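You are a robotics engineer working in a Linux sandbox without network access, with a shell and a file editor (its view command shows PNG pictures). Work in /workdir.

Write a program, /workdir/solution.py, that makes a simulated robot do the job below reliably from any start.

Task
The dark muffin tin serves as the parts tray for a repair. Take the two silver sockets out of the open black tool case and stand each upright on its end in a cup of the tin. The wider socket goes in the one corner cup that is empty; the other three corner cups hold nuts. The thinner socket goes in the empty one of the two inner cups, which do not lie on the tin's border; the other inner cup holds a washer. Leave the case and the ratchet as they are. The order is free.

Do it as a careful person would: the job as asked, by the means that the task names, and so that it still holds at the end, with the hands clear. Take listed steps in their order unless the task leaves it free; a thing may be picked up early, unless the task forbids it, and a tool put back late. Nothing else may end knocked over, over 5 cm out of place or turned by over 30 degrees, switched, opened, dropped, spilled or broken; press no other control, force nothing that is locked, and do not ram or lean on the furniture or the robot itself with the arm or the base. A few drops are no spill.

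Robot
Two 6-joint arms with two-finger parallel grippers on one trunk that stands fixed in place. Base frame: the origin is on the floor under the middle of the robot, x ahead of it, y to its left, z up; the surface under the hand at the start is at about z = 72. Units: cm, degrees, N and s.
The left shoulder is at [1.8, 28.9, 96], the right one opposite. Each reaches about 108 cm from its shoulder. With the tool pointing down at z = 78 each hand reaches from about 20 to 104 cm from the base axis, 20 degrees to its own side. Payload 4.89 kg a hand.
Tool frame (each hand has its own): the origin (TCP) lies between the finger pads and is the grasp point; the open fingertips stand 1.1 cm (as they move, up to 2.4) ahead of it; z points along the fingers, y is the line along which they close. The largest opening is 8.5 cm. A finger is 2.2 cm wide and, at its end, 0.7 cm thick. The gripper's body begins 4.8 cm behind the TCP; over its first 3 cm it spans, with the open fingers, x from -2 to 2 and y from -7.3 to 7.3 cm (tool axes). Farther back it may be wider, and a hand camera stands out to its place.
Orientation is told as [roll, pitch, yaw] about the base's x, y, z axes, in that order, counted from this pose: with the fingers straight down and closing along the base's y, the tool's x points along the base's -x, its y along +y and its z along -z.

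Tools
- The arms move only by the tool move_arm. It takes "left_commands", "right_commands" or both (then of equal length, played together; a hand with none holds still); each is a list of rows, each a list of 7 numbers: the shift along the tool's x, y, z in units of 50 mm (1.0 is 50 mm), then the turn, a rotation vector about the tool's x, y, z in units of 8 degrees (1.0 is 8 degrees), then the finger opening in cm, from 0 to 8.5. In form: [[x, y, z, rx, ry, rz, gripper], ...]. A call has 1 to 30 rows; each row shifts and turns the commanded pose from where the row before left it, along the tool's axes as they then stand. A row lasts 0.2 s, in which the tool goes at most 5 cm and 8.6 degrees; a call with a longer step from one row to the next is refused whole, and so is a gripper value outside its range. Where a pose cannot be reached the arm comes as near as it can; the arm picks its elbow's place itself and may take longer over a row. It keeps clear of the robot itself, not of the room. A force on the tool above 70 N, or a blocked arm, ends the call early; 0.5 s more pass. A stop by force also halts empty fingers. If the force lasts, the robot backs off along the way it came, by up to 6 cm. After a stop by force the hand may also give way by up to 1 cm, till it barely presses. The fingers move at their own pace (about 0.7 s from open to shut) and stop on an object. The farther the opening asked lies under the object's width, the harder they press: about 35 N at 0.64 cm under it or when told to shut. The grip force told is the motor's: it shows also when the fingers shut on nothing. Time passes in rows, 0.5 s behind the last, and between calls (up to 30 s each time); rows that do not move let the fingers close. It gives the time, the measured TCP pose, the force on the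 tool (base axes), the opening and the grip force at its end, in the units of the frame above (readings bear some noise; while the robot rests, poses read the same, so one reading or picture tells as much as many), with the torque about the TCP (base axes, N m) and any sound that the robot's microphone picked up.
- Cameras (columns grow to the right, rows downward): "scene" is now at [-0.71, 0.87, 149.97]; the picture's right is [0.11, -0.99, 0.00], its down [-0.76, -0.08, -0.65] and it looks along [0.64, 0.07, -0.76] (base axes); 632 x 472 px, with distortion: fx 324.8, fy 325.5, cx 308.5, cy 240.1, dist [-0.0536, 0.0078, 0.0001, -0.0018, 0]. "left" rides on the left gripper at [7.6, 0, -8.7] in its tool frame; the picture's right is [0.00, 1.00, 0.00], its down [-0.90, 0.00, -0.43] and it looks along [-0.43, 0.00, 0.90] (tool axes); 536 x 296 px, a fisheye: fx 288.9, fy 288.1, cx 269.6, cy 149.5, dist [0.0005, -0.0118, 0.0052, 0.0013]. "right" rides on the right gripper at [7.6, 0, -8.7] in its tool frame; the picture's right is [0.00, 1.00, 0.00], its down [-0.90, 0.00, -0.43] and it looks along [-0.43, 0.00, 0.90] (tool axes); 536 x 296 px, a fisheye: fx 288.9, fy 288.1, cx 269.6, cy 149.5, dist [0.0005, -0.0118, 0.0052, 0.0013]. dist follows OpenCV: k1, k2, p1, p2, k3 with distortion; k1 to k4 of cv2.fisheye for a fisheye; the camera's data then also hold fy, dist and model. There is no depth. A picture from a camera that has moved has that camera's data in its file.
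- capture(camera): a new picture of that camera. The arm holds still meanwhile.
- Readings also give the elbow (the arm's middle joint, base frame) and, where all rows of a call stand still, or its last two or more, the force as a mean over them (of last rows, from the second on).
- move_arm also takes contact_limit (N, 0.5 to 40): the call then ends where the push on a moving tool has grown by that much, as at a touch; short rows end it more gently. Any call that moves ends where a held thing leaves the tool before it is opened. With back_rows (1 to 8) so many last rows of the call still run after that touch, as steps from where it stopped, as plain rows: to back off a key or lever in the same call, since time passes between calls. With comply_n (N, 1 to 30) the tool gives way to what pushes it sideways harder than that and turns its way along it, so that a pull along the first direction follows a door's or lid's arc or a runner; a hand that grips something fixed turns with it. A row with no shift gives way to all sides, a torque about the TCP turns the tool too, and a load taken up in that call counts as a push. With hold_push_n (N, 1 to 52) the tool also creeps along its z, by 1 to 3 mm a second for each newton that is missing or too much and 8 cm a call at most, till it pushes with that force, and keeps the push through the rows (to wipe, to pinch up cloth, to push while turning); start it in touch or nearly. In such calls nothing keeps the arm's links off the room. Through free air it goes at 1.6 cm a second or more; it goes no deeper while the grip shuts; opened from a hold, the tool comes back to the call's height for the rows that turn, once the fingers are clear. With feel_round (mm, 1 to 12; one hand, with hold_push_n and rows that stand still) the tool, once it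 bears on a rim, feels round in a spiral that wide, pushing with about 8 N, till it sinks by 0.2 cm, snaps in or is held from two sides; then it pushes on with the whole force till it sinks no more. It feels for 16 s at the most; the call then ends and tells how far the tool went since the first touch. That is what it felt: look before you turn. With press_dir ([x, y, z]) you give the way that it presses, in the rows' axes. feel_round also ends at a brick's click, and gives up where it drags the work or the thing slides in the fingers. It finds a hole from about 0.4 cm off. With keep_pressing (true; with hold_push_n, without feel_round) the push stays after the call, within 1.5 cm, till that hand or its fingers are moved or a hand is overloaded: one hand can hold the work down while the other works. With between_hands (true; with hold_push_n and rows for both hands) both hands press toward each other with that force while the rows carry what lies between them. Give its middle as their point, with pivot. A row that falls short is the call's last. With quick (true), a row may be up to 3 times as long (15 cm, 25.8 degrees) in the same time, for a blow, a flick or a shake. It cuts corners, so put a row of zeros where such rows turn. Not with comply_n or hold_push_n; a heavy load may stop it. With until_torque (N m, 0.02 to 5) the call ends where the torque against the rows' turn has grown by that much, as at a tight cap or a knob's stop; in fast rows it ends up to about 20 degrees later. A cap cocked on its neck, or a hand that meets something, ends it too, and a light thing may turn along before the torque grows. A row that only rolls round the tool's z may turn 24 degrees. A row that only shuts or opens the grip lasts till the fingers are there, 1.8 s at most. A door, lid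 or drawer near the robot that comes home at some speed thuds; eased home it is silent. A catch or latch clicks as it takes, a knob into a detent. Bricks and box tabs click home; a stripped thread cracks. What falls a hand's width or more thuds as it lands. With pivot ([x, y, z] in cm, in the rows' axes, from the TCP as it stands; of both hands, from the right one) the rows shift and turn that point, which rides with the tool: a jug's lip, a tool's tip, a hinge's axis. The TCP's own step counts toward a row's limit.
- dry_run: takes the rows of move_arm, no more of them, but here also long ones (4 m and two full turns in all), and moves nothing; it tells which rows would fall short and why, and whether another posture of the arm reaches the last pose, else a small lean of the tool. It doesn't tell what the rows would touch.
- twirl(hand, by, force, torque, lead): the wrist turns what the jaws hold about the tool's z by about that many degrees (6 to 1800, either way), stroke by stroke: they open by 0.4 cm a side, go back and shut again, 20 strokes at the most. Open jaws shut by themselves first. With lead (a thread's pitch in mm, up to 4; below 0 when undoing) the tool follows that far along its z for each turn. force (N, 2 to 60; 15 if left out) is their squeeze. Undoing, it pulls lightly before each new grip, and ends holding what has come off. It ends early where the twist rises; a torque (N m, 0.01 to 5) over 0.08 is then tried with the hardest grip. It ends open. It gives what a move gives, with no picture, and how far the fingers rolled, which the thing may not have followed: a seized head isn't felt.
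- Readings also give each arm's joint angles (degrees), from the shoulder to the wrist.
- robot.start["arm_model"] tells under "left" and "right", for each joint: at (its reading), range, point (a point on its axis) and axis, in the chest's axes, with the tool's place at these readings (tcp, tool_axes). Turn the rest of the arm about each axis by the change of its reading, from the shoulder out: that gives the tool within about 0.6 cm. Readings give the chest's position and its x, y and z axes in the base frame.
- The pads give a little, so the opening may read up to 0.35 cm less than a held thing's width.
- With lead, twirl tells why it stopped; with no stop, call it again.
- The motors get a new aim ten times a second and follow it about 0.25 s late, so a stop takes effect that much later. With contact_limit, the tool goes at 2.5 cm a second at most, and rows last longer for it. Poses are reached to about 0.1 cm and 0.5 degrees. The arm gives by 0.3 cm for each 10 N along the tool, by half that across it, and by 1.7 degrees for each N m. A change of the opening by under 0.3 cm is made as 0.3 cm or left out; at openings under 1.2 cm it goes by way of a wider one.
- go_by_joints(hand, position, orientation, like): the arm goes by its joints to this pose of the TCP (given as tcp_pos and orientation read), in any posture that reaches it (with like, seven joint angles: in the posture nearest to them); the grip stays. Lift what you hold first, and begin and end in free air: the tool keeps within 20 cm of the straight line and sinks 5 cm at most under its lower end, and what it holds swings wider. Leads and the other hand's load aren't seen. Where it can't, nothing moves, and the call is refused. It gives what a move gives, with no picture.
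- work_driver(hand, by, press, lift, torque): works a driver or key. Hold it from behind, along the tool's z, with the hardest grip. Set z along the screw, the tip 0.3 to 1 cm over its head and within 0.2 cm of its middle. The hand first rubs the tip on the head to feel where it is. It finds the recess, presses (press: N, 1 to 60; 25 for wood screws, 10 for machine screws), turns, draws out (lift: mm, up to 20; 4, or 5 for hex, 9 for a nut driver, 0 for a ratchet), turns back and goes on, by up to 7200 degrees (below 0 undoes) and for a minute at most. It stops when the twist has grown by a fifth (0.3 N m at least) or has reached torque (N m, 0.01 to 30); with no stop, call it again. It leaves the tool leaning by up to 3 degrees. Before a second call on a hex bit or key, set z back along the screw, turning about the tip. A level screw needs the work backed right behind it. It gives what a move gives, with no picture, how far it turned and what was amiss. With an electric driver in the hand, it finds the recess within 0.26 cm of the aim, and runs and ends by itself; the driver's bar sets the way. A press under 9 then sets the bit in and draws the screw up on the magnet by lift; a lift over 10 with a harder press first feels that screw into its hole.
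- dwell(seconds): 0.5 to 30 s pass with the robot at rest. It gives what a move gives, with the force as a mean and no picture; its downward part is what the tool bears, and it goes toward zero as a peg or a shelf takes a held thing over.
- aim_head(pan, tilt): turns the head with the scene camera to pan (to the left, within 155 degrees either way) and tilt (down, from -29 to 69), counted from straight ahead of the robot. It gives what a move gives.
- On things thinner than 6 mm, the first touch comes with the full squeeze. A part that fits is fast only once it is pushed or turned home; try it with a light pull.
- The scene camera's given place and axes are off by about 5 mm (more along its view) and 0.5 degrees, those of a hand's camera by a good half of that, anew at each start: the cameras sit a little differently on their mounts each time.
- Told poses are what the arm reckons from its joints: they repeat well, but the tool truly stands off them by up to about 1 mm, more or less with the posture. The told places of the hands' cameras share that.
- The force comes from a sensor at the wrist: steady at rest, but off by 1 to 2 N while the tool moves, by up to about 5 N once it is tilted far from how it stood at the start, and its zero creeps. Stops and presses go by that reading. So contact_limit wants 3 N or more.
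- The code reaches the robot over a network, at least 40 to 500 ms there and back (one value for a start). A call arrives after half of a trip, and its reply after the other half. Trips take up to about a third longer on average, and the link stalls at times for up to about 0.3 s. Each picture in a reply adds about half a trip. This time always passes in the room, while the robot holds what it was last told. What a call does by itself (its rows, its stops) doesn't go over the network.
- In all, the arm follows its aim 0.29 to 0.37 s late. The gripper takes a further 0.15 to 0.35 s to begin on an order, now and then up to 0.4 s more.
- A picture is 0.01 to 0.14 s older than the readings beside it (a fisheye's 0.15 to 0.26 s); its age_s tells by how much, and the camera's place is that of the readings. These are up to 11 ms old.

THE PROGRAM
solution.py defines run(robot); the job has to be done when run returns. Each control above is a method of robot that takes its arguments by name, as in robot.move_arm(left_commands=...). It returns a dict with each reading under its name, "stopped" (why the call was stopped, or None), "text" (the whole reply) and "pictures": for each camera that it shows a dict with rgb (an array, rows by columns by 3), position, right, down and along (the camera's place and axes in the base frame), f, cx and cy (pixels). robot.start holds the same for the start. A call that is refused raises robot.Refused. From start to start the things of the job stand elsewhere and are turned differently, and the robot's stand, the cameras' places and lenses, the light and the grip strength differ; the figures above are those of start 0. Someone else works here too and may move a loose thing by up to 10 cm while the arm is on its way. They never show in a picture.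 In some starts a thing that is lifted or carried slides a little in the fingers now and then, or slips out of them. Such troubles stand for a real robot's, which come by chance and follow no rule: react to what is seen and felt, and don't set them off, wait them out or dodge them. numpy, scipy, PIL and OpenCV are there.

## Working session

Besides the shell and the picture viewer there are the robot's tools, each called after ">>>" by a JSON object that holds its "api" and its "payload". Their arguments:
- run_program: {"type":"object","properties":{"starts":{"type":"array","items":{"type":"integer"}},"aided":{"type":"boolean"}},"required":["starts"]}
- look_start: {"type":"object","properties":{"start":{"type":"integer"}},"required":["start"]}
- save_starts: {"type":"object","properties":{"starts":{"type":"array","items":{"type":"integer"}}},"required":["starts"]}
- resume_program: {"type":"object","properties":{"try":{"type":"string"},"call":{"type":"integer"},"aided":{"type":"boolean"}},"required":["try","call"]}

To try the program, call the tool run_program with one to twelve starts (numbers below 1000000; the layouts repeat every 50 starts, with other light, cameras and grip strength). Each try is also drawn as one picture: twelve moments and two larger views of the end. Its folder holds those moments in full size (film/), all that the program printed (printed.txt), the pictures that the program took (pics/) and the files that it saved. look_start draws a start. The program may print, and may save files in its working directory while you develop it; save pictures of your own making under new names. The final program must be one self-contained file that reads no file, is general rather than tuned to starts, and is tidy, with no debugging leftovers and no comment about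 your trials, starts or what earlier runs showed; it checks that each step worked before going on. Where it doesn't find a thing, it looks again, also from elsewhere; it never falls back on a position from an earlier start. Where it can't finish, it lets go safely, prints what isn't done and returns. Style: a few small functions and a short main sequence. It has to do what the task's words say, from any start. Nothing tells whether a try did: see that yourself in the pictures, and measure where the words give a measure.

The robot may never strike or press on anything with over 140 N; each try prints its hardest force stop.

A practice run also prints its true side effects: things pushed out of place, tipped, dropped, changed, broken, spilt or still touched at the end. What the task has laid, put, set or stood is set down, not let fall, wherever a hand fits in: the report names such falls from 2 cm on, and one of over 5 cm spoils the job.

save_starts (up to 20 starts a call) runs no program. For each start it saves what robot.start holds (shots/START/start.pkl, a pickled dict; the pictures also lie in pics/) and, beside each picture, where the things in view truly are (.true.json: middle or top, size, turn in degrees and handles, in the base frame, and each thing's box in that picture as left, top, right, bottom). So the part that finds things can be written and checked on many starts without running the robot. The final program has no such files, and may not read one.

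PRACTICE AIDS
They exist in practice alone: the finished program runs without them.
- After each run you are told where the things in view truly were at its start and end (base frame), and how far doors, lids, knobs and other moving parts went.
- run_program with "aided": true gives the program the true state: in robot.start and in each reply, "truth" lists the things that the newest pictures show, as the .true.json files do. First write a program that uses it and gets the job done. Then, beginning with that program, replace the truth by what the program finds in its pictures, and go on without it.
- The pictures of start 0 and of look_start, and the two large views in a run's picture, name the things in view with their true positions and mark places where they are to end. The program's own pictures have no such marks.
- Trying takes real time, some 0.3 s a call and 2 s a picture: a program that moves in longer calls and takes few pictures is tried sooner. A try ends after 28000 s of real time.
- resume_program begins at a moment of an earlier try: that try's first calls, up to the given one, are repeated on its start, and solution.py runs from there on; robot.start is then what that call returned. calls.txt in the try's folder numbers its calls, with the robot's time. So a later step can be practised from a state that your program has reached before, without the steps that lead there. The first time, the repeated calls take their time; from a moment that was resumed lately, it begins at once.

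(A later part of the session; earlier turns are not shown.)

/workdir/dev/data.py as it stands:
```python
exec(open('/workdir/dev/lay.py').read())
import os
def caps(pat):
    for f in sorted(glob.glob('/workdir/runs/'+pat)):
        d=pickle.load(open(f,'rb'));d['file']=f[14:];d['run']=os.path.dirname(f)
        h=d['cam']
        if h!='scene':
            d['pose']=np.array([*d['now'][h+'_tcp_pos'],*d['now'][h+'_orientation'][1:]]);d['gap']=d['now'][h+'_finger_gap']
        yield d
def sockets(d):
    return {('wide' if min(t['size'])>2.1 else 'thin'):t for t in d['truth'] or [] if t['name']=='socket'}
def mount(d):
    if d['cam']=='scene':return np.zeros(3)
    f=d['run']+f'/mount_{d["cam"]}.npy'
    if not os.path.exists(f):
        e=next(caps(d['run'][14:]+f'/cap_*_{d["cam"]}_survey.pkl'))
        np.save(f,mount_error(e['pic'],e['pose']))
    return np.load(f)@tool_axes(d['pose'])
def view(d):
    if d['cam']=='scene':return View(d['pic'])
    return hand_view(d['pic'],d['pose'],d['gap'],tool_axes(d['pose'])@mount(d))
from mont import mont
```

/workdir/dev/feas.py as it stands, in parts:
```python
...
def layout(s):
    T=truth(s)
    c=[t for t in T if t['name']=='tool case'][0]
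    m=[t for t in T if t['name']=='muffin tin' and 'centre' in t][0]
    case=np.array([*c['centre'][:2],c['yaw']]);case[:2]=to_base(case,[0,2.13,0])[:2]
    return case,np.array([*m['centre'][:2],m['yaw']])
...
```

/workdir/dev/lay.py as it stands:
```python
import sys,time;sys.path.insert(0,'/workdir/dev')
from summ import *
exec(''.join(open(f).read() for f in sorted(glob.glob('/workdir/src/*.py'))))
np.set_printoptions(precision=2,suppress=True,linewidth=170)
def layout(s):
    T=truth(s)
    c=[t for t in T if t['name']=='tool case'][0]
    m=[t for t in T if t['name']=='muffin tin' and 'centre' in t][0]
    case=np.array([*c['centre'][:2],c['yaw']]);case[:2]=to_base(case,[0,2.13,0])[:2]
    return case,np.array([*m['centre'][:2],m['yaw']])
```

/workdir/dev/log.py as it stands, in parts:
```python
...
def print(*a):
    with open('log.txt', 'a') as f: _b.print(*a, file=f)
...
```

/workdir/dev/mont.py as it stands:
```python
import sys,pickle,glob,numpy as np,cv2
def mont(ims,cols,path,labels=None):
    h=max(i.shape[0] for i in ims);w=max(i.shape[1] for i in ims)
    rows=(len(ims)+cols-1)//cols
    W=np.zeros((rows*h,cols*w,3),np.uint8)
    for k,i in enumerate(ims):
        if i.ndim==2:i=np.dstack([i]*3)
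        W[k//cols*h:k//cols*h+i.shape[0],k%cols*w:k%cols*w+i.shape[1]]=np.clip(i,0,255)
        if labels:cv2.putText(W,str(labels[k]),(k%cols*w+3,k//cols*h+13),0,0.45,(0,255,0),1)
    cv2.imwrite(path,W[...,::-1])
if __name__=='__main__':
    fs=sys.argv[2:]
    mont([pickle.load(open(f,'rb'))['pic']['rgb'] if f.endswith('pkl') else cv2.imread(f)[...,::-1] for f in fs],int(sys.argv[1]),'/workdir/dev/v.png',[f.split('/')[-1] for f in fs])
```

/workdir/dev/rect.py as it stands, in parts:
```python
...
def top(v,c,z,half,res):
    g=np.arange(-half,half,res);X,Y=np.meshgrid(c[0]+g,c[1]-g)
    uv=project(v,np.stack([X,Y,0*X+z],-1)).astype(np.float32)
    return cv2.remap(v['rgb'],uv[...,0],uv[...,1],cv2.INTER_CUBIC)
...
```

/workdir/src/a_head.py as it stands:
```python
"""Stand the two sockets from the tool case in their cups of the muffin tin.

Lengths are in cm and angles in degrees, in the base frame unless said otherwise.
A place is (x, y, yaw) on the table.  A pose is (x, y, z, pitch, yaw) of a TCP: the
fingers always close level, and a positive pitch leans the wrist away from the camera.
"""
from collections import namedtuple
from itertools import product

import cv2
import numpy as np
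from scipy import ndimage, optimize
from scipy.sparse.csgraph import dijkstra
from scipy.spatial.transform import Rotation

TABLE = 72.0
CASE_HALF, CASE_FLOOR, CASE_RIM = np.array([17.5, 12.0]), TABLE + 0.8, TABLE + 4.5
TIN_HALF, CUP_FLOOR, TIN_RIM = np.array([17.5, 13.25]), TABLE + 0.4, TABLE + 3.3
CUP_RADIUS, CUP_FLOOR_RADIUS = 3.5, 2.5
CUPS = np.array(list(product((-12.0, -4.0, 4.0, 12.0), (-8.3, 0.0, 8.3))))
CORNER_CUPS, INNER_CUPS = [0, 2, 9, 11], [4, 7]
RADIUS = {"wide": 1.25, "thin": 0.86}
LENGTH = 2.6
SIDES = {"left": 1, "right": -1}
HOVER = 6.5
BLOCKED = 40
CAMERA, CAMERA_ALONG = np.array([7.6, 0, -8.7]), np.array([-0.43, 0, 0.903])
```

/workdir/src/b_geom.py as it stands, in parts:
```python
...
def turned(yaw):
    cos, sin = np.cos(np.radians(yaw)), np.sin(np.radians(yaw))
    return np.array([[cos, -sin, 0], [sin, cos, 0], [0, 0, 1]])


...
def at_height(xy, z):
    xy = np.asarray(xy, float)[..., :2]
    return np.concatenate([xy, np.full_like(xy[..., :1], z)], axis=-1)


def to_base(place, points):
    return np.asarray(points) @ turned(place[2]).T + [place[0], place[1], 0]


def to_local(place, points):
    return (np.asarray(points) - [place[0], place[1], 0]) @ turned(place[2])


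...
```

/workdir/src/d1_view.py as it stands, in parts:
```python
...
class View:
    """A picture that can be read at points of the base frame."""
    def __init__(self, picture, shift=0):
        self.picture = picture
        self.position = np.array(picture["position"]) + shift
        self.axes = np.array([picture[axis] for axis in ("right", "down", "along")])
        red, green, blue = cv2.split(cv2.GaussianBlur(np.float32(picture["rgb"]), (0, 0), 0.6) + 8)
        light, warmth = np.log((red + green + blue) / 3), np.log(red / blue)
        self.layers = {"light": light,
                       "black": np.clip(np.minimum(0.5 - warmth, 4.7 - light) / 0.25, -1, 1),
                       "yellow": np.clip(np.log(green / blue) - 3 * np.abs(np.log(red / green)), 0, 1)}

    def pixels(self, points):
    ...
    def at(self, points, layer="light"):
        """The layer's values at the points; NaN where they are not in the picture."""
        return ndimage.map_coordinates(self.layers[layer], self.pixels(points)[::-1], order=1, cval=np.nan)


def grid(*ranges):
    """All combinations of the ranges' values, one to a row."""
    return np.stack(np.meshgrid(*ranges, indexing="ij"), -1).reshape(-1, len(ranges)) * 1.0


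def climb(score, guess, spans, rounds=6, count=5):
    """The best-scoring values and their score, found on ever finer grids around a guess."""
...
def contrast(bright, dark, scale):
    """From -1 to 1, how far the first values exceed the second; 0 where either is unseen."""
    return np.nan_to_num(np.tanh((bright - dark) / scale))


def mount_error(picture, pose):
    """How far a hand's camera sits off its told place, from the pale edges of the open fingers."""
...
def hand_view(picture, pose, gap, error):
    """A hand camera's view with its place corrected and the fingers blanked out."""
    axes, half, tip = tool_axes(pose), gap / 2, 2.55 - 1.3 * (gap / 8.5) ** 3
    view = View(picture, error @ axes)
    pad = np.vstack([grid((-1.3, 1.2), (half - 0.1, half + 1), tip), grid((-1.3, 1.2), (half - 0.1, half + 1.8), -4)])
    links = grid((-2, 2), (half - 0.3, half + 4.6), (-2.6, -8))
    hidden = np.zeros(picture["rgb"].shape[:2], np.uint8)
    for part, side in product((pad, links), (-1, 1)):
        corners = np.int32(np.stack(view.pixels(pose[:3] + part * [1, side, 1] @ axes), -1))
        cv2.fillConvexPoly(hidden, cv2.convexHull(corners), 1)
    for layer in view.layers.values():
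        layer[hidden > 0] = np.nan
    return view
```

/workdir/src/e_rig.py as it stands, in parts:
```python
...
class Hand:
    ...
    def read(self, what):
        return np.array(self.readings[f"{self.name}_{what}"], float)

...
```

View /workdir/dev/v.png

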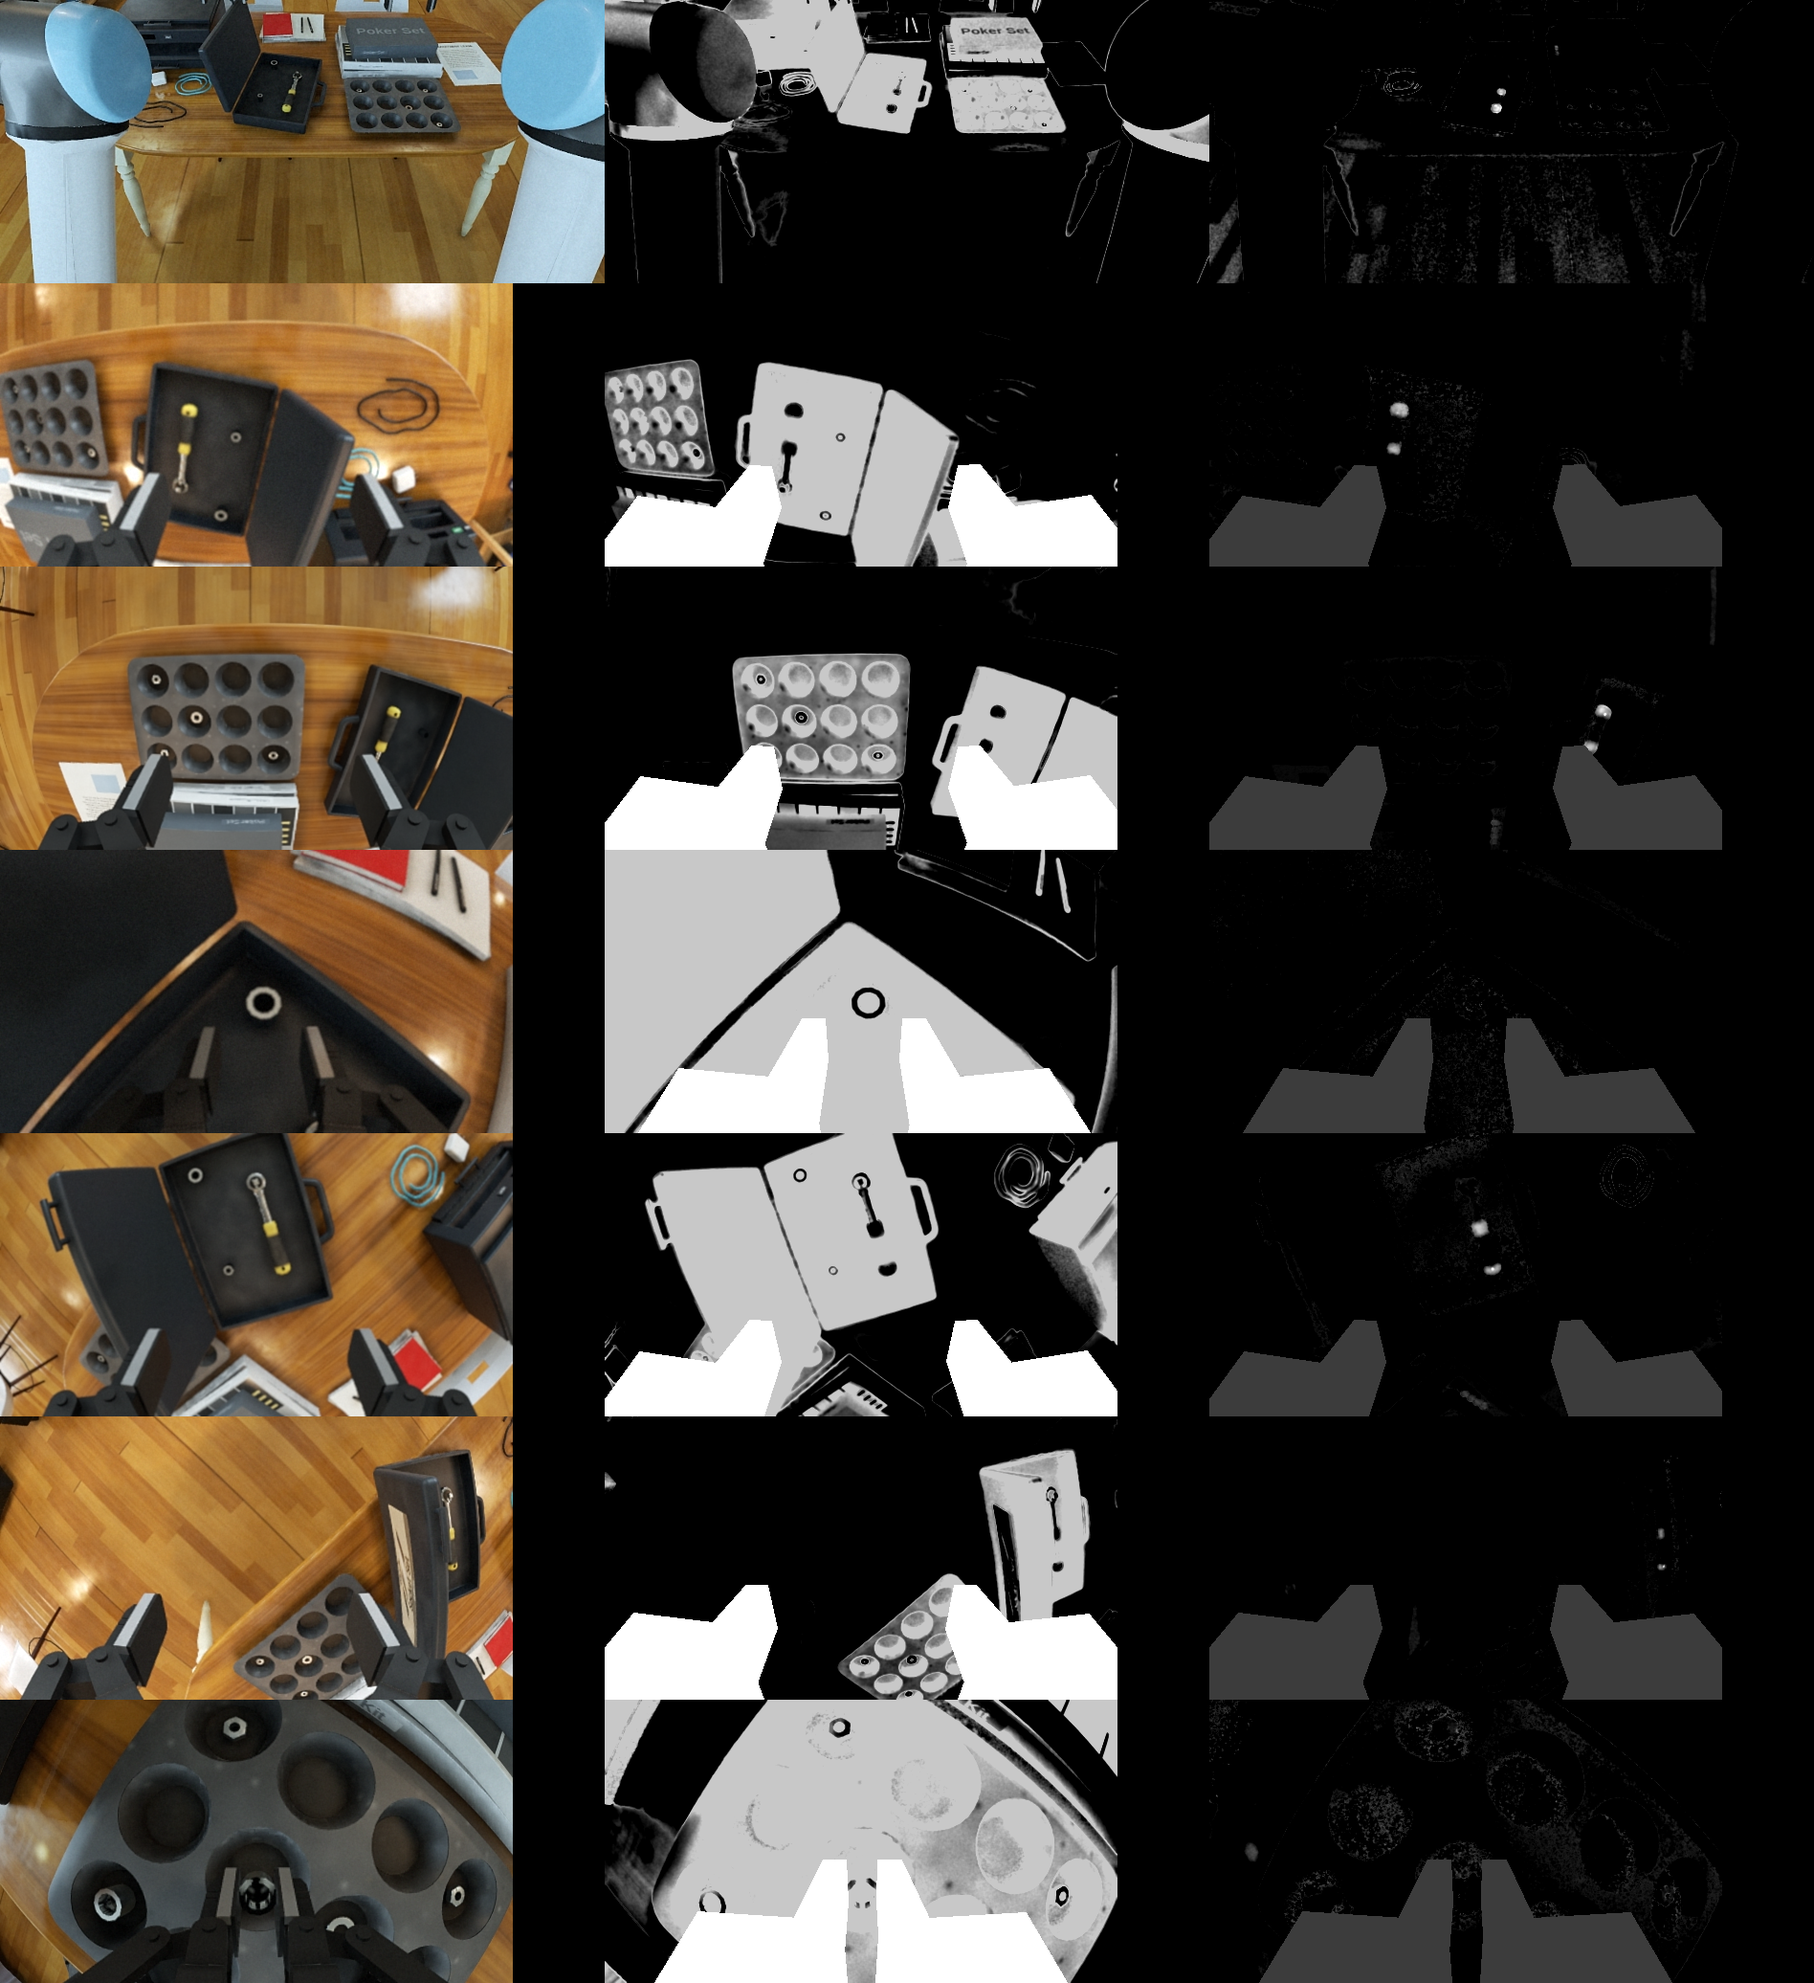

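```bash
cd /workdir && python3 - <<'E'
s=open('src/d1_view.py').read()
s=s.replace('''        self.layers = {"light": light,
                       "black": np.clip(np.minimum(0.5 - warmth, 4.7 - light) / 0.25, -1, 1),
                       "yellow": np.clip(np.log(green / blue) - 3 * np.abs(np.log(red / green)), 0, 1)}
''','''        self.layers = {"light": light, "black": np.clip(np.minimum(0.55 - warmth, 4.7 - light) / 0.3, -1, 1)}
''').replace("links = grid((-2, 2), (half - 0.3, half + 4.6), (-2.6, -8))","links = grid((-2, 1.6), (half - 0.3, half + 4.2), (tip - 4.2, -8))")
open('src/d1_view.py','w').write(s)
s=open('src/b_geom.py').read()
s=s.replace('''def to_base(place, points):
    return np.asarray(points) @ turned(place[2]).T + [place[0], place[1], 0]
''','''def to_base(place, points):
    """A thing's own points in the base frame; for a row of places, a row of results."""
    if np.ndim(place) > 1:
        return np.array([to_base(one, points) for one in place])
    return np.asarray(points) @ turned(place[2]).T + [place[0], place[1], 0]
''')
open('src/b_geom.py','w').write(s)
E
cat > src/d2_find.py <<'E'


# ---------------------------------------------------------------- finding the case and the tin

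def circle(radius, count=16):
    angles = np.linspace(0, 2 * np.pi, count, endpoint=False)
    return radius * np.stack([np.cos(angles), np.sin(angles), 0 * angles], -1)


def outline(half, z):
    """Points along the sides of a level rectangle."""
    along = np.linspace(-0.88, 0.88, 9)
    return at_height(np.vstack([grid(along, (-1, 1)), grid((-1, 1), along)]) * half, z)


def search(parts, centre, reach, step):
    """The place around a centre where a pattern fits best.

    Each part of the pattern is a function that rates points, with its points at one height.
    """
    side = np.arange(-reach, reach, step)
    area = centre[:2] + grid(side, side)
    maps = [np.float32(rate(at_height(area, points[0, 2]))).reshape(len(side), -1) / len(points)
            for rate, points in parts]
    peaks = []
    for yaw in range(-180, 180, 4):
        total = sum(np.roll(rating, -shift, (0, 1)) for rating, (_, points) in zip(maps, parts)
                    for shift in np.rint(points @ turned(yaw)[:2].T / step).astype(int))
        peaks.append((total.max(), *area[total.argmax()], yaw))
    return np.array(max(peaks)[1:])


def blackness(views, points):
    return np.nan_to_num([view.at(points, "black") for view in views])


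def cup_likeness(views, centres, width, count):
    outer, inner = (centres[..., None, :] + circle(CUP_RADIUS + way * width, count) for way in (1, -1))
    return np.max([contrast(view.at(outer), view.at(inner), 0.2).mean(-1) for view in views], 0)


def fit_tin(views, guess):
    """The tin's place, from the rims of its cups, and how well they fit."""
    def fit(places):
        return cup_likeness(views, to_base(places, at_height(CUPS, TIN_RIM)), width, 32).mean(-1)

    for width in (0.4, 0.15):
        guess, quality = climb(fit, guess, np.array([3, 3, 8]) * width, 4)
    return guess, quality


def find_tin(views, centre, reach):
    cups = (lambda centres: cup_likeness(views, centres, 0.45, 12), at_height(CUPS, TIN_RIM))
    return fit_tin(views, search([cups], centre, reach, 0.5))


def on_lid(points):
    """Points given across, up and through the lid, in the case's frame."""
    return Rotation.from_euler("x", 90 - LID_LEAN, degrees=True).apply(points) + LID_CENTRE


def case_edges(grown):
    return np.vstack([outline(CASE_HALF + grown, CASE_RIM + grown), outline(CASE_HALF + grown, TABLE - grown)]
                     + [on_lid(outline(CASE_HALF + grown, way * (1.25 + grown))) for way in (-1, 1)])


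def find_case(views, centre, reach, tin):
    """The case's place, from its black shape against the room, and how well it fits."""
    def solid(points):
        on_tin = (np.abs(to_local(tin, points)[:, :2]) < TIN_HALF).all(-1) & (points[:, 2] <= CASE_RIM)
        seen = blackness(views, points)
        return np.where(on_tin, -1, (seen.mean(0) + seen.min(0)) / 2)

    def fit(places):
        inside, outside = (blackness(views, to_base(places, case_edges(way * width - 0.1))) for way in (-1, 1))
        return (inside - outside).mean((0, 2))

    lid = [(lambda points: solid(points) / 2, on_lid(grid(np.linspace(-16, 16, 9), up, 0))) for up in (-3, 10)]
    around = (lambda points: -blackness(views, points).min(0), outline(CASE_HALF + 1.5, CASE_RIM))
    place = search(lid + [(solid, outline(CASE_HALF - 1.5, CASE_RIM)), around], centre, reach, 1)
    for width in (0.8, 0.25):
        place, quality = climb(fit, place, np.array([2, 2, 6]) * width, 4)
    return place, quality


def find_ratchet(views, case):
    """The ratchet's place: bright cap, collar, neck and head in a line on the case's black floor."""
    def black(points):
        inside = (np.abs(to_local(case, points)[:, :2]) < CASE_HALF).all(-1)
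        return np.where(inside, blackness(views, points).mean(0), 1)

    bright = grid((-9.4, -8.8, -1, 0, 1.5, 3, 4.5, 6, 7, 9.3), 0, CASE_FLOOR + 1.8)
    dark = np.vstack([grid((-6, -5, -4, -3), 0, CASE_FLOOR + 1.8), grid((-9, -5, 0, 4), (-2.3, 2.3), CASE_FLOOR + 1.8)])
    return search([(lambda points: -black(points), bright), (black, dark)], case, 24, 0.4)
E
cat >> src/a_head.py <<'E'
LID_CENTRE, LID_LEAN = np.array([0, 15.3, TABLE + 16.3]), 10
E
cat > dev/t2.py <<'E'
exec(open('dev/data.py').read())
def perr(a,b,m=360): return np.array([*(a-b)[:2],(a[2]-b[2]+m/2)%m-m/2])
def test(name,V,case,tin):
    t0=time.time();t,q=find_tin(V,np.array([80,0]),65);t1=time.time()
    c,qc=find_case(V,np.array([80,0]),65,t);t2=time.time()
    r=find_ratchet(V[1:],c);rt=np.array([*to_base(case,[0,-4,0])[:2],case[2]])
    print(name,'tin',perr(t,tin,180),'%.2f'%q,'case',perr(c,case),'%.2f'%qc,'rat',perr(r,rt),'%.1f %.1f'%(t1-t0,t2-t1))
if sys.argv[1]=='r':
  for r in sorted(glob.glob('runs/00[456]*')):
    D=list(caps(r[5:]+'/cap_00[012]*'));test(r[5:],[view(d) for d in D],*layout(int(r.split('start')[1])))
else:
  for s in range(40):
    d=pickle.load(open(f'shots/{s}/start.pkl','rb'));V=[View(d['pictures']['scene'])]
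    for h in SIDES:
        p=np.array([*d[h+'_tcp_pos'],*d[h+'_orientation'][1:]]);V.append(hand_view(d['pictures'][h],p,8.5,mount_error(d['pictures'][h],p)))
    test(s,V,*layout(s))
E
python3 dev/t2.py r > /tmp/a.txt & python3 dev/t2.py s; wait; cat /tmp/a.txt
```

```text
0 tin [-0.32 -0.05 -0.4 ] 0.61 case [ 0.   -0.12 -0.62] 0.23 rat [0.34 0.78 3.  ] 2.2 0.7
1 tin [ 0.02  0.89 -0.95] 0.47 case [0.43 0.98 0.5 ] 0.28 rat [ 17.59  16.03 -90.  ] 2.1 0.6
2 tin [-0.15  0.06 -0.33] 0.75 case [-0.91 -0.03 -2.09] 0.17 rat [ 0.48 -0.03 -3.  ] 1.4 0.5
3 tin [-0.26  0.02 -0.2 ] 0.66 case [ 0.05 -0.11 -0.23] 0.34 rat [-0.75  0.62 -1.  ] 1.7 0.5
4 tin [-0.38 -0.09 -0.05] 0.82 case [ 0.07  0.11 -0.82] 0.34 rat [-13.12  14.63 162.  ] 1.7 0.5
5 tin [-0.18 -0.06 -0.27] 0.78 case [-0.16  0.3   0.38] 0.20 rat [-0.55 -1.17 -2.  ] 1.5 0.5
6 tin [-0.06 -0.17  0.  ] 0.70 case [-0.22  0.04  0.03] 0.38 rat [-0.45 -0.6  -4.  ] 1.5 0.4
7 tin [-0.67 -0.08 -0.35] 0.65 case [ 0.02  0.07 -0.69] 0.37 rat [0.54 0.54 1.  ] 1.4 0.4
8 tin [ 0.76  0.   -0.62] 0.58 case [-0.13  0.07  0.12] 0.30 rat [-0.94  0.52 -5.  ] 1.4 0.4
9 tin [-0.27  0.59  0.05] 0.73 case [-0.09  0.35 -0.13] 0.28 rat [-0.47 -0.04  0.  ] 1.8 0.5
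10 tin [2.06 0.16 0.35] 0.66 case [0.35 0.02 1.06] 0.19 rat [-7.94 -3.87 46.  ] 2.0 0.7
11 tin [ 0.11 -0.19 -0.02] 0.71 case [-0.02  0.45  1.56] 0.23 rat [-9.06 -4.22 -5.  ] 1.9 0.4
12 tin [ 0.14  0.15 -0.15] 0.70 case [ 0.04  0.22 -0.75] 0.31 rat [  -5.63   -0.18 -179.  ] 1.5 0.4
13 tin [ 1.12 -0.2  -0.05] 0.63 case [-0.2   0.11  0.33] 0.34 rat [ 0.03 -0.57  2.  ] 1.4 0.4
14 tin [-0.15  0.05  0.15] 0.78 case [0.1  0.02 1.14] 0.27 rat [ -7.67  -0.33 151.  ] 1.4 0.4
15 tin [0.65 0.95 0.5 ] 0.53 case [-0.33  0.45 -1.41] 0.26 rat [-11.52  14.58 178.  ] 1.6 0.5
16 tin [-0.54  0.61  0.2 ] 0.54 case [-0.24  0.47 -0.51] 0.24 rat [ -5.43  17.62 147.  ] 1.7 0.5
17 tin [-1.44  0.12  0.1 ] 0.70 case [-0.97  0.48 -1.75] 0.15 rat [-1.07  0.6  -1.  ] 1.9 0.5
18 tin [-0.99  1.27  0.52] 0.64 case [-1.88  1.17  0.14] 0.23 rat [-19.62 -13.23 -90.  ] 1.6 0.5
19 tin [-0.08 -0.09  0.23] 0.72 case [-0.05 -0.05  1.38] 0.24 rat [-0.07  0.4  -4.  ] 1.7 0.5
20 tin [-0.25  0.02 -0.07] 0.61 case [-0.8   1.93 -0.18] 0.21 rat [-0.08  0.3   2.  ] 1.6 0.5
21 tin [-1.89  2.25 -0.05] 0.51 case [-0.19 -0.01  0.01] 0.19 rat [-0.62  0.17  3.  ] 1.6 0.5
22 tin [-0.01 -0.1   0.15] 0.64 case [ 0.18 -0.24  0.51] 0.36 rat [-0.36  0.33  1.  ] 1.6 0.5
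23 tin [ 1.08 -0.22  0.6 ] 0.68 case [ 0.61  0.19 -0.68] 0.28 rat [-19.79  -0.6   -9.  ] 1.6 0.5
24 tin [  0.95  -6.62 -89.25] 0.36 case [-0.01 -0.24  0.53] 0.37 rat [18.76 -5.66 -1.  ] 1.6 0.5
25 tin [-0.18  0.07  0.02] 0.70 case [-0.05  0.05  0.33] 0.35 rat [-0.15 -0.05 -5.  ] 1.3 0.3
26 tin [-0.54 -0.36 -0.38] 0.67 case [-0.13 -0.12  0.17] 0.30 rat [ 1.31 -0.08  0.  ] 1.3 0.4
27 tin [-1.58 -0.92  0.  ] 0.62 case [-1.62 -0.38  1.19] 0.21 rat [-16.73 -16.35 -87.  ] 1.4 0.3
28 tin [ 0.52 -0.86 -0.18] 0.62 case [ 0.28 -0.34 -0.09] 0.31 rat [-10.49   0.37  44.  ] 1.5 0.3
29 tin [-0.18 -0.04  0.5 ] 0.59 case [-0.16 -0.17 -0.47] 0.32 rat [  -9.2    -1.33 -180.  ] 1.3 0.4
30 tin [1.21 0.3  0.2 ] 0.61 case [-0.11  0.69  1.45] 0.28 rat [-11.19  -5.88  -8.  ] 1.3 0.4
31 tin [ 0.06 -0.21 -0.3 ] 0.77 case [ 0.11 -0.4   0.02] 0.23 rat [  0.2  -17.97  66.  ] 1.4 0.4
32 tin [2.62 0.15 0.05] 0.63 case [-0.18  0.24 -0.14] 0.24 rat [-0.51  0.24 -1.  ] 1.2 0.3
33 tin [-0.92  0.73 -0.15] 0.66 case [-0.13  1.05  0.29] 0.31 rat [-0.58  0.08 -3.  ] 1.1 0.4
34 tin [-0.29  0.92  0.48] 0.57 case [-0.09  1.48  0.62] 0.28 rat [-0.1   0.07 -7.  ] 2.0 0.6
35 tin [-0.3  -0.12 -0.27] 0.67 case [  -0.16   -0.26 -179.56] 0.25 rat [-0.96 -0.26 -2.  ] 2.2 0.5
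36 tin [ 1.52  0.15 -0.8 ] 0.63 case [0.21 0.19 0.13] 0.23 rat [-0.59 -0.21  0.  ] 1.7 0.5
37 tin [ 0.19  1.17 -0.2 ] 0.61 case [-0.05  0.06 -0.77] 0.28 rat [-0.75 -0.04 -3.  ] 1.7 0.5
38 tin [-0.24  0.01 -0.  ] 0.70 case [ 0.01  0.39 -0.64] 0.33 rat [-0.56  0.44  3.  ] 1.7 0.5
39 tin [-8.91 -0.8  -0.52] 0.43 case [-0.22 -0.06 -2.15] 0.22 rat [-0.27  0.97  1.  ] 1.6 0.3
004_start15 tin [-0.46 -0.09  0.02] 0.72 case [-0.23  0.02 -0.18] 0.31 rat [-0.62  0.14 -2.  ] 1.4 0.3
004_start2 tin [-0.26  0.11 -0.25] 0.73 case [ 0.01  0.92 -0.43] 0.38 rat [-0.6  -0.29  1.  ] 1.6 0.5
004_start32 tin [-0.58 -0.11 -0.1 ] 0.82 case [-0.39  0.26  0.24] 0.33 rat [-0.32  0.26 -1.  ] 1.4 0.5
005_start0 tin [-0.35  0.01 -0.18] 0.76 case [ 0.08 -0.03 -0.44] 0.42 rat [ 0.02  0.07 -1.  ] 1.7 0.5
005_start11 tin [-0.06 -0.05 -0.05] 0.71 case [-0.21 -0.05  0.11] 0.39 rat [-0.45 -0.32 -1.  ] 1.4 0.4
005_start17 tin [-1.46  0.25  0.15] 0.72 case [-0.18  0.23 -0.36] 0.31 rat [-0.27  0.35 -1.  ] 1.4 0.4
005_start24 tin [-0.24 -0.36 -0.03] 0.60 case [-0.24 -0.15  0.47] 0.39 rat [-0.27 -0.38  3.  ] 1.3 0.4
005_start28 tin [-0.3   0.07 -0.12] 0.68 case [-0.13 -0.29  0.07] 0.38 rat [-0.5  -0.38  0.  ] 1.8 0.5
005_start4 tin [-0.58 -0.02  0.03] 0.84 case [-0.08  0.24 -0.57] 0.40 rat [-0.47 -0.04 -2.  ] 2.0 0.5
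006_start0 tin [-0.35  0.04 -0.18] 0.76 case [ 0.04 -0.02 -0.29] 0.42 rat [-0.02  0.08 -1.  ] 1.4 0.5
006_start14 tin [-0.15 -0.05  0.12] 0.80 case [ 0.06  0.   -0.29] 0.33 rat [-0.11  0.05 -1.  ] 1.9 0.8
006_start23 tin [-0.26 -0.08  0.  ] 0.81 case [ 0.14 -0.03 -0.06] 0.41 rat [-0.26 -0.02 -1.  ] 1.5 0.4
006_start27 tin [-0.08  0.09 -0.45] 0.82 case [-0.01 -0.17  0.34] 0.33 rat [0.88 0.26 1.  ] 1.4 0.4
006_start28 tin [-0.3   0.06 -0.12] 0.68 case [-0.1  -0.3   0.09] 0.39 rat [-0.47 -0.38  0.  ] 1.5 0.3
006_start9 tin [-0.39  0.05  0.12] 0.82 case [0.01 0.01 0.06] 0.35 rat [-0.37  0.03 -4.  ] 1.5 0.3
```

```bash
cd /workdir && cat > dev/t3.py <<'E'
exec(open('dev/data.py').read())
def perr(a,b,m=360): return np.array([*(a-b)[:2],(a[2]-b[2]+m/2)%m-m/2])
R=[];ims=[]
for d in caps('00[456]*/cap_*over*'):
    t=[t for t in d['truth'] if t['name']=='muffin tin' and 'centre' in t]
    if not t:continue
    tin=np.array([*t[0]['centre'][:2],t[0]['yaw']])
    if np.any(np.abs(to_local(tin,d['pose'][:3])[:2])>TIN_HALF):continue
    v=view(d);a,q=fit_tin([v],tin+[.5,.5,2])
    def fit(P,w=0.06):
        o=[]
        for p in P:
            c=to_base(p[:3],at_height(CUPS*[1,p[5]/8.3],p[3]))[:,None]
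            o.append(np.abs(contrast(v.at(c+circle(p[4]+w,48)),v.at(c+circle(p[4]-w,48)),.2)).mean())
        return np.array(o)
    b=np.array([*a,75.3,3.5,8.3])
    for k in range(2):b,qb=climb(fit,b,[.1,.1,.3,.1,.05,.05],4,3)
    print(d['file'],perr(a,tin),'%.2f'%q,perr(b[:3],tin),b[3:],'%.2f'%qb);R.append([*perr(a,tin),*perr(b[:3],tin),*b[3:]])
    if len(R)%5==0:
        im=cv2.resize((255*(d['pic']['rgb']/255)**.6).astype(np.uint8),None,fx=1.7,fy=1.7,interpolation=cv2.INTER_CUBIC)
        for u in np.stack(v.pixels((to_base(b[:3],at_height(CUPS,b[3]))[:,None]+circle(b[4])).reshape(-1,3)),-1):cv2.circle(im,tuple(np.rint(u*1.7+.35).astype(int)),1,(255,0,0),-1)
        ims.append(im)
print(np.mean(R,0),np.std(R,0));mont(ims[:4],2,'dev/v.png')
E
python3 dev/t3.py
```

```text
004_start15/cap_005_left_overwide.pkl [-0.1  -0.29 -0.22] 0.45 [-0.09 -0.15 -0.26] [75.35  3.51  8.35] 0.46
004_start15/cap_010_right_overthin.pkl [-0.17  0.12  0.05] 0.39 [-0.09  0.09  0.31] [75.22  3.46  8.36] 0.35
004_start2/cap_010_right_overwide.pkl [ 0.08 -0.1  -0.27] 0.41 [-0.01 -0.01 -0.24] [75.36  3.5   8.32] 0.37
004_start2/cap_015_right_overthin.pkl [-0.06 -0.17 -0.27] 0.42 [-0.14 -0.07 -0.27] [75.2   3.5   8.36] 0.42
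004_start32/cap_010_right_overwide.pkl [-0.25  0.04 -0.18] 0.28 [-0.15 -0.01 -0.06] [75.23  3.49  8.32] 0.27
004_start32/cap_020_right_overthin.pkl [-0.05 -0.16 -0.15] 0.49 [ 0.02 -0.08 -0.34] [75.35  3.46  8.31] 0.45
005_start0/cap_004_left_overwide.pkl [ 0.1   0.01 -0.02] 0.42 [0.07 0.01 0.05] [75.27  3.49  8.35] 0.38
005_start0/cap_010_right_overwide.pkl [-0.04 -0.16  0.35] 0.36 [-0.06 -0.11  0.05] [75.21  3.5   8.28] 0.37
005_start0/cap_016_left_overthin.pkl [-0.03 -0.05  0.35] 0.43 [-0.01  0.05  0.05] [75.32  3.47  8.32] 0.43
005_start11/cap_007_right_overwide.pkl [ 0.05 -0.05  0.  ] 0.37 [ 0.   -0.    0.07] [75.34  3.49  8.3 ] 0.33
005_start11/cap_010_right_overthin.pkl [0.09 0.05 0.12] 0.37 [ 0.06  0.04 -0.14] [75.3   3.49  8.34] 0.37
005_start17/cap_004_left_overwide.pkl [ 0.06 -0.19 -0.1 ] 0.33 [ 0.03 -0.01  0.12] [75.5   3.49  8.31] 0.31
005_start17/cap_007_left_overthin.pkl [-0.02 -0.01  0.17] 0.38 [ 0.    0.03 -0.01] [75.29  3.49  8.35] 0.39
005_start24/cap_012_right_overwide.pkl [-0.04 -0.13 -0.47] 0.50 [-0.01 -0.14 -0.03] [75.26  3.5   8.31] 0.45
005_start24/cap_018_right_overthin.pkl [-0.08 -0.03 -0.1 ] 0.48 [-0.07 -0.1  -0.06] [75.27  3.5   8.27] 0.50
005_start28/cap_007_right_overwide.pkl [-0.07 -0.08 -0.32] 0.40 [-0.07 -0.04 -0.1 ] [75.21  3.5   8.31] 0.39
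005_start28/cap_013_right_overwide.pkl [ 0.08 -0.17 -0.3 ] 0.43 [ 0.05 -0.11 -0.11] [75.3   3.51  8.34] 0.38
005_start28/cap_016_right_overthin.pkl [-0.04 -0.01 -0.12] 0.43 [-0.07  0.01 -0.12] [75.25  3.5   8.33] 0.44
005_start4/cap_007_right_overwide.pkl [-0.16  0.17  0.  ] 0.19 [-0.14  0.03  0.  ] [75.14  3.49  8.29] 0.19
005_start4/cap_010_right_overthin.pkl [-0.2   0.06  0.15] 0.47 [-0.12  0.02  0.15] [75.19  3.5   8.38] 0.44
006_start0/cap_004_left_overwide.pkl [0.07 0.01 0.07] 0.39 [0.04 0.02 0.04] [75.26  3.49  8.33] 0.36
006_start0/cap_012_left_overthin.pkl [-0.01 -0.03  0.53] 0.43 [0.06 0.08 0.11] [75.3   3.48  8.34] 0.44
006_start14/cap_004_left_overwide.pkl [-0.06  0.12 -0.15] 0.26 [-0.05 -0.   -0.08] [75.31  3.48  8.29] 0.27
006_start14/cap_007_left_overthin.pkl [ 0.01  0.02 -0.25] 0.46 [-0.03  0.07 -0.14] [75.25  3.49  8.3 ] 0.47
006_start23/cap_004_left_overwide.pkl [-0.07  0.04  0.05] 0.44 [-0.02 -0.03  0.09] [75.24  3.5   8.3 ] 0.40
006_start23/cap_007_right_overthin.pkl [-0.06  0.06 -0.22] 0.36 [0.01 0.02 0.07] [75.35  3.48  8.34] 0.32
006_start27/cap_004_left_overwide.pkl [-0.12  0.05  0.55] 0.31 [-0.02 -0.01  0.18] [75.16  3.51  8.38] 0.35
006_start27/cap_007_left_overthin.pkl [-0.16 -0.13  0.35] 0.41 [-0.09 -0.07  0.12] [75.29  3.48  8.32] 0.41
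006_start28/cap_012_right_overwide.pkl [-0.15 -0.03  0.05] 0.15 [-0.06 -0.09 -0.32] [75.17  3.51  8.33] 0.14
006_start28/cap_015_right_overthin.pkl [-0.02  0.   -0.28] 0.44 [-0.04 -0.02 -0.16] [75.28  3.5   8.3 ] 0.44
006_start9/cap_007_right_overwide.pkl [-0.14  0.09  0.4 ] 0.15 [-0.07  0.06  0.1 ] [75.2   3.48  8.32] 0.15
006_start9/cap_010_right_overthin.pkl [-0.07  0.03  0.25] 0.43 [-0.02  0.07  0.32] [75.24  3.49  8.39] 0.41
[-0.05 -0.03  0.   -0.03 -0.01 -0.02 75.27  3.49  8.33] [0.09 0.1  0.26 0.06 0.06 0.16 0.07 0.01 0.03]
```

View /workdir/dev/v.png

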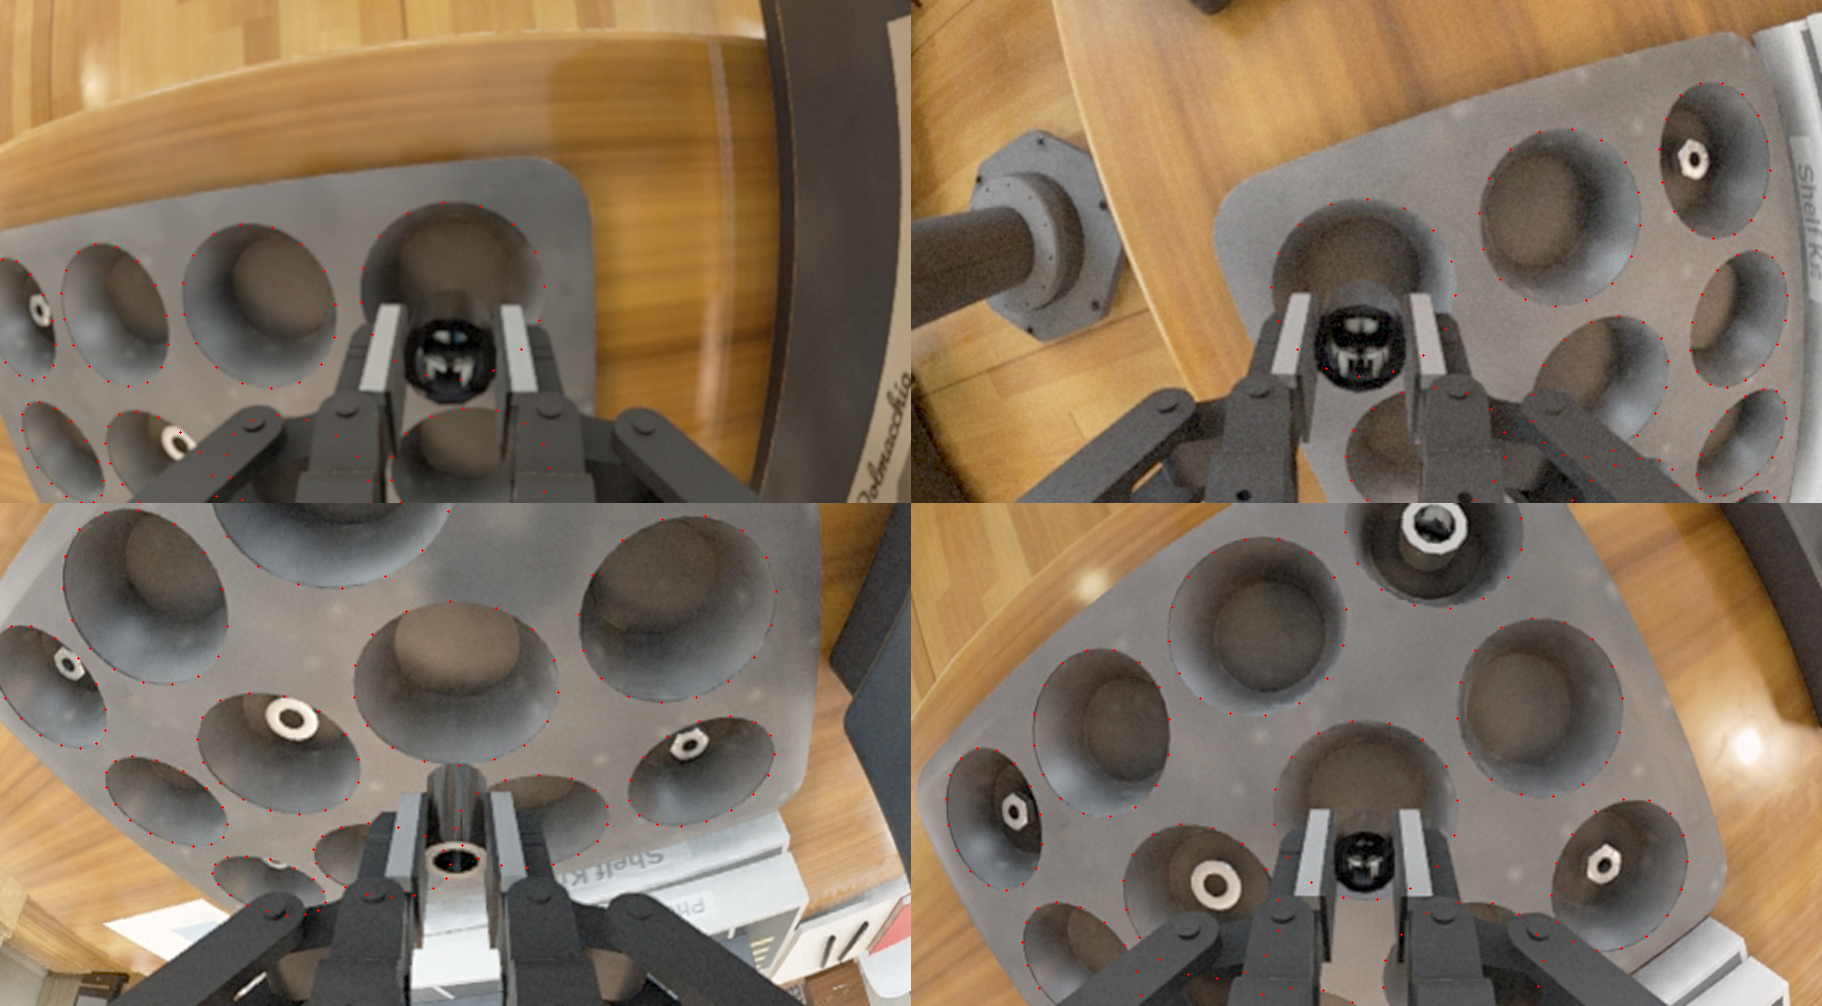

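```bash
cd /workdir && cat > dev/t3.py <<'E'
exec(open('dev/data.py').read())
from rect import top
ims=[]
for d in caps('005_start0/cap_01[2-4]*'):
    print(sockets(d));ims.append(255*(top(d['pic'],(70.3,.8),74,5,.025)/255)**.7)
mont(ims,3,'dev/v.png')
E
python3 dev/t3.py; cat runs/006_start28/printed.txt | tail; grep -n "left the tool" runs/00*/log.txt | cut -c1-330
```

```text
{'wide': {'name': 'socket', 'centre': [70.3, 0.8, 74.0], 'size': [2.5, 2.5, 2.6], 'yaw': -44.0, 'tilt': 90, 'foot_top_z': [72.3, 75.6]}, 'thin': {'name': 'socket', 'centre': [90.0, 7.0, 74.1], 'size': [1.7, 1.7, 2.6], 'yaw': -151.0, 'tilt': 0, 'foot_top_z': [72.8, 75.4]}}
{'wide': {'name': 'socket', 'centre': [70.3, 0.8, 74.0], 'size': [2.5, 2.5, 2.6], 'yaw': -44.0, 'tilt': 90, 'foot_top_z': [72.3, 75.6]}, 'thin': {'name': 'socket', 'centre': [90.0, 7.0, 74.1], 'size': [1.7, 1.7, 2.6], 'yaw': -151.0, 'tilt': 0, 'foot_top_z': [72.8, 75.4]}}
{'wide': {'name': 'socket', 'centre': [70.3, 0.8, 74.0], 'size': [2.5, 2.5, 2.6], 'yaw': -44.0, 'tilt': 90, 'foot_top_z': [72.3, 75.6]}, 'thin': {'name': 'socket', 'centre': [90.0, 7.0, 74.1], 'size': [1.7, 1.7, 2.6], 'yaw': -151.0, 'tilt': 0, 'foot_top_z': [72.8, 75.4]}}
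runs/005_start0/log.txt:14:    26.0 l 6 [73.54, -1.83, 82.66] [-0.1, -14.8, -109.8] F [0.2, -0.4, 0.1] gap 0.0 28.8 ['stopped in row 6 (left hand): the held thing left the tool; the commanded pose is now the measured one']
runs/005_start0/log.txt:35:    62.9 r 6 [73.09, 3.02, 82.66] [0.2, -15.1, 64.8] F [0.7, -0.9, 0.3] gap 0.0 26.5 ['stopped in row 6 (right hand): the held thing left the tool; the commanded pose is now the measured one']
runs/005_start28/log.txt:64:    62.2 r 6 [78.82, 11.71, 82.72] [0.1, -4.9, 40.0] F [-0.3, 0.3, 0.0] gap 0.0 29.8 ['stopped in row 5 (right hand): the held thing left the tool; the commanded pose is now the measured one']
runs/006_start28/log.txt:90:    86.7 r 5 [71.89, -22.15, 79.25] [0.0, 9.9, -39.9] F [0.2, 0.5, 0.1] gap 1.75 0.1 ['stopped in row 5 (right hand): the held thing left the tool; the commanded pose is now the measured one']
```

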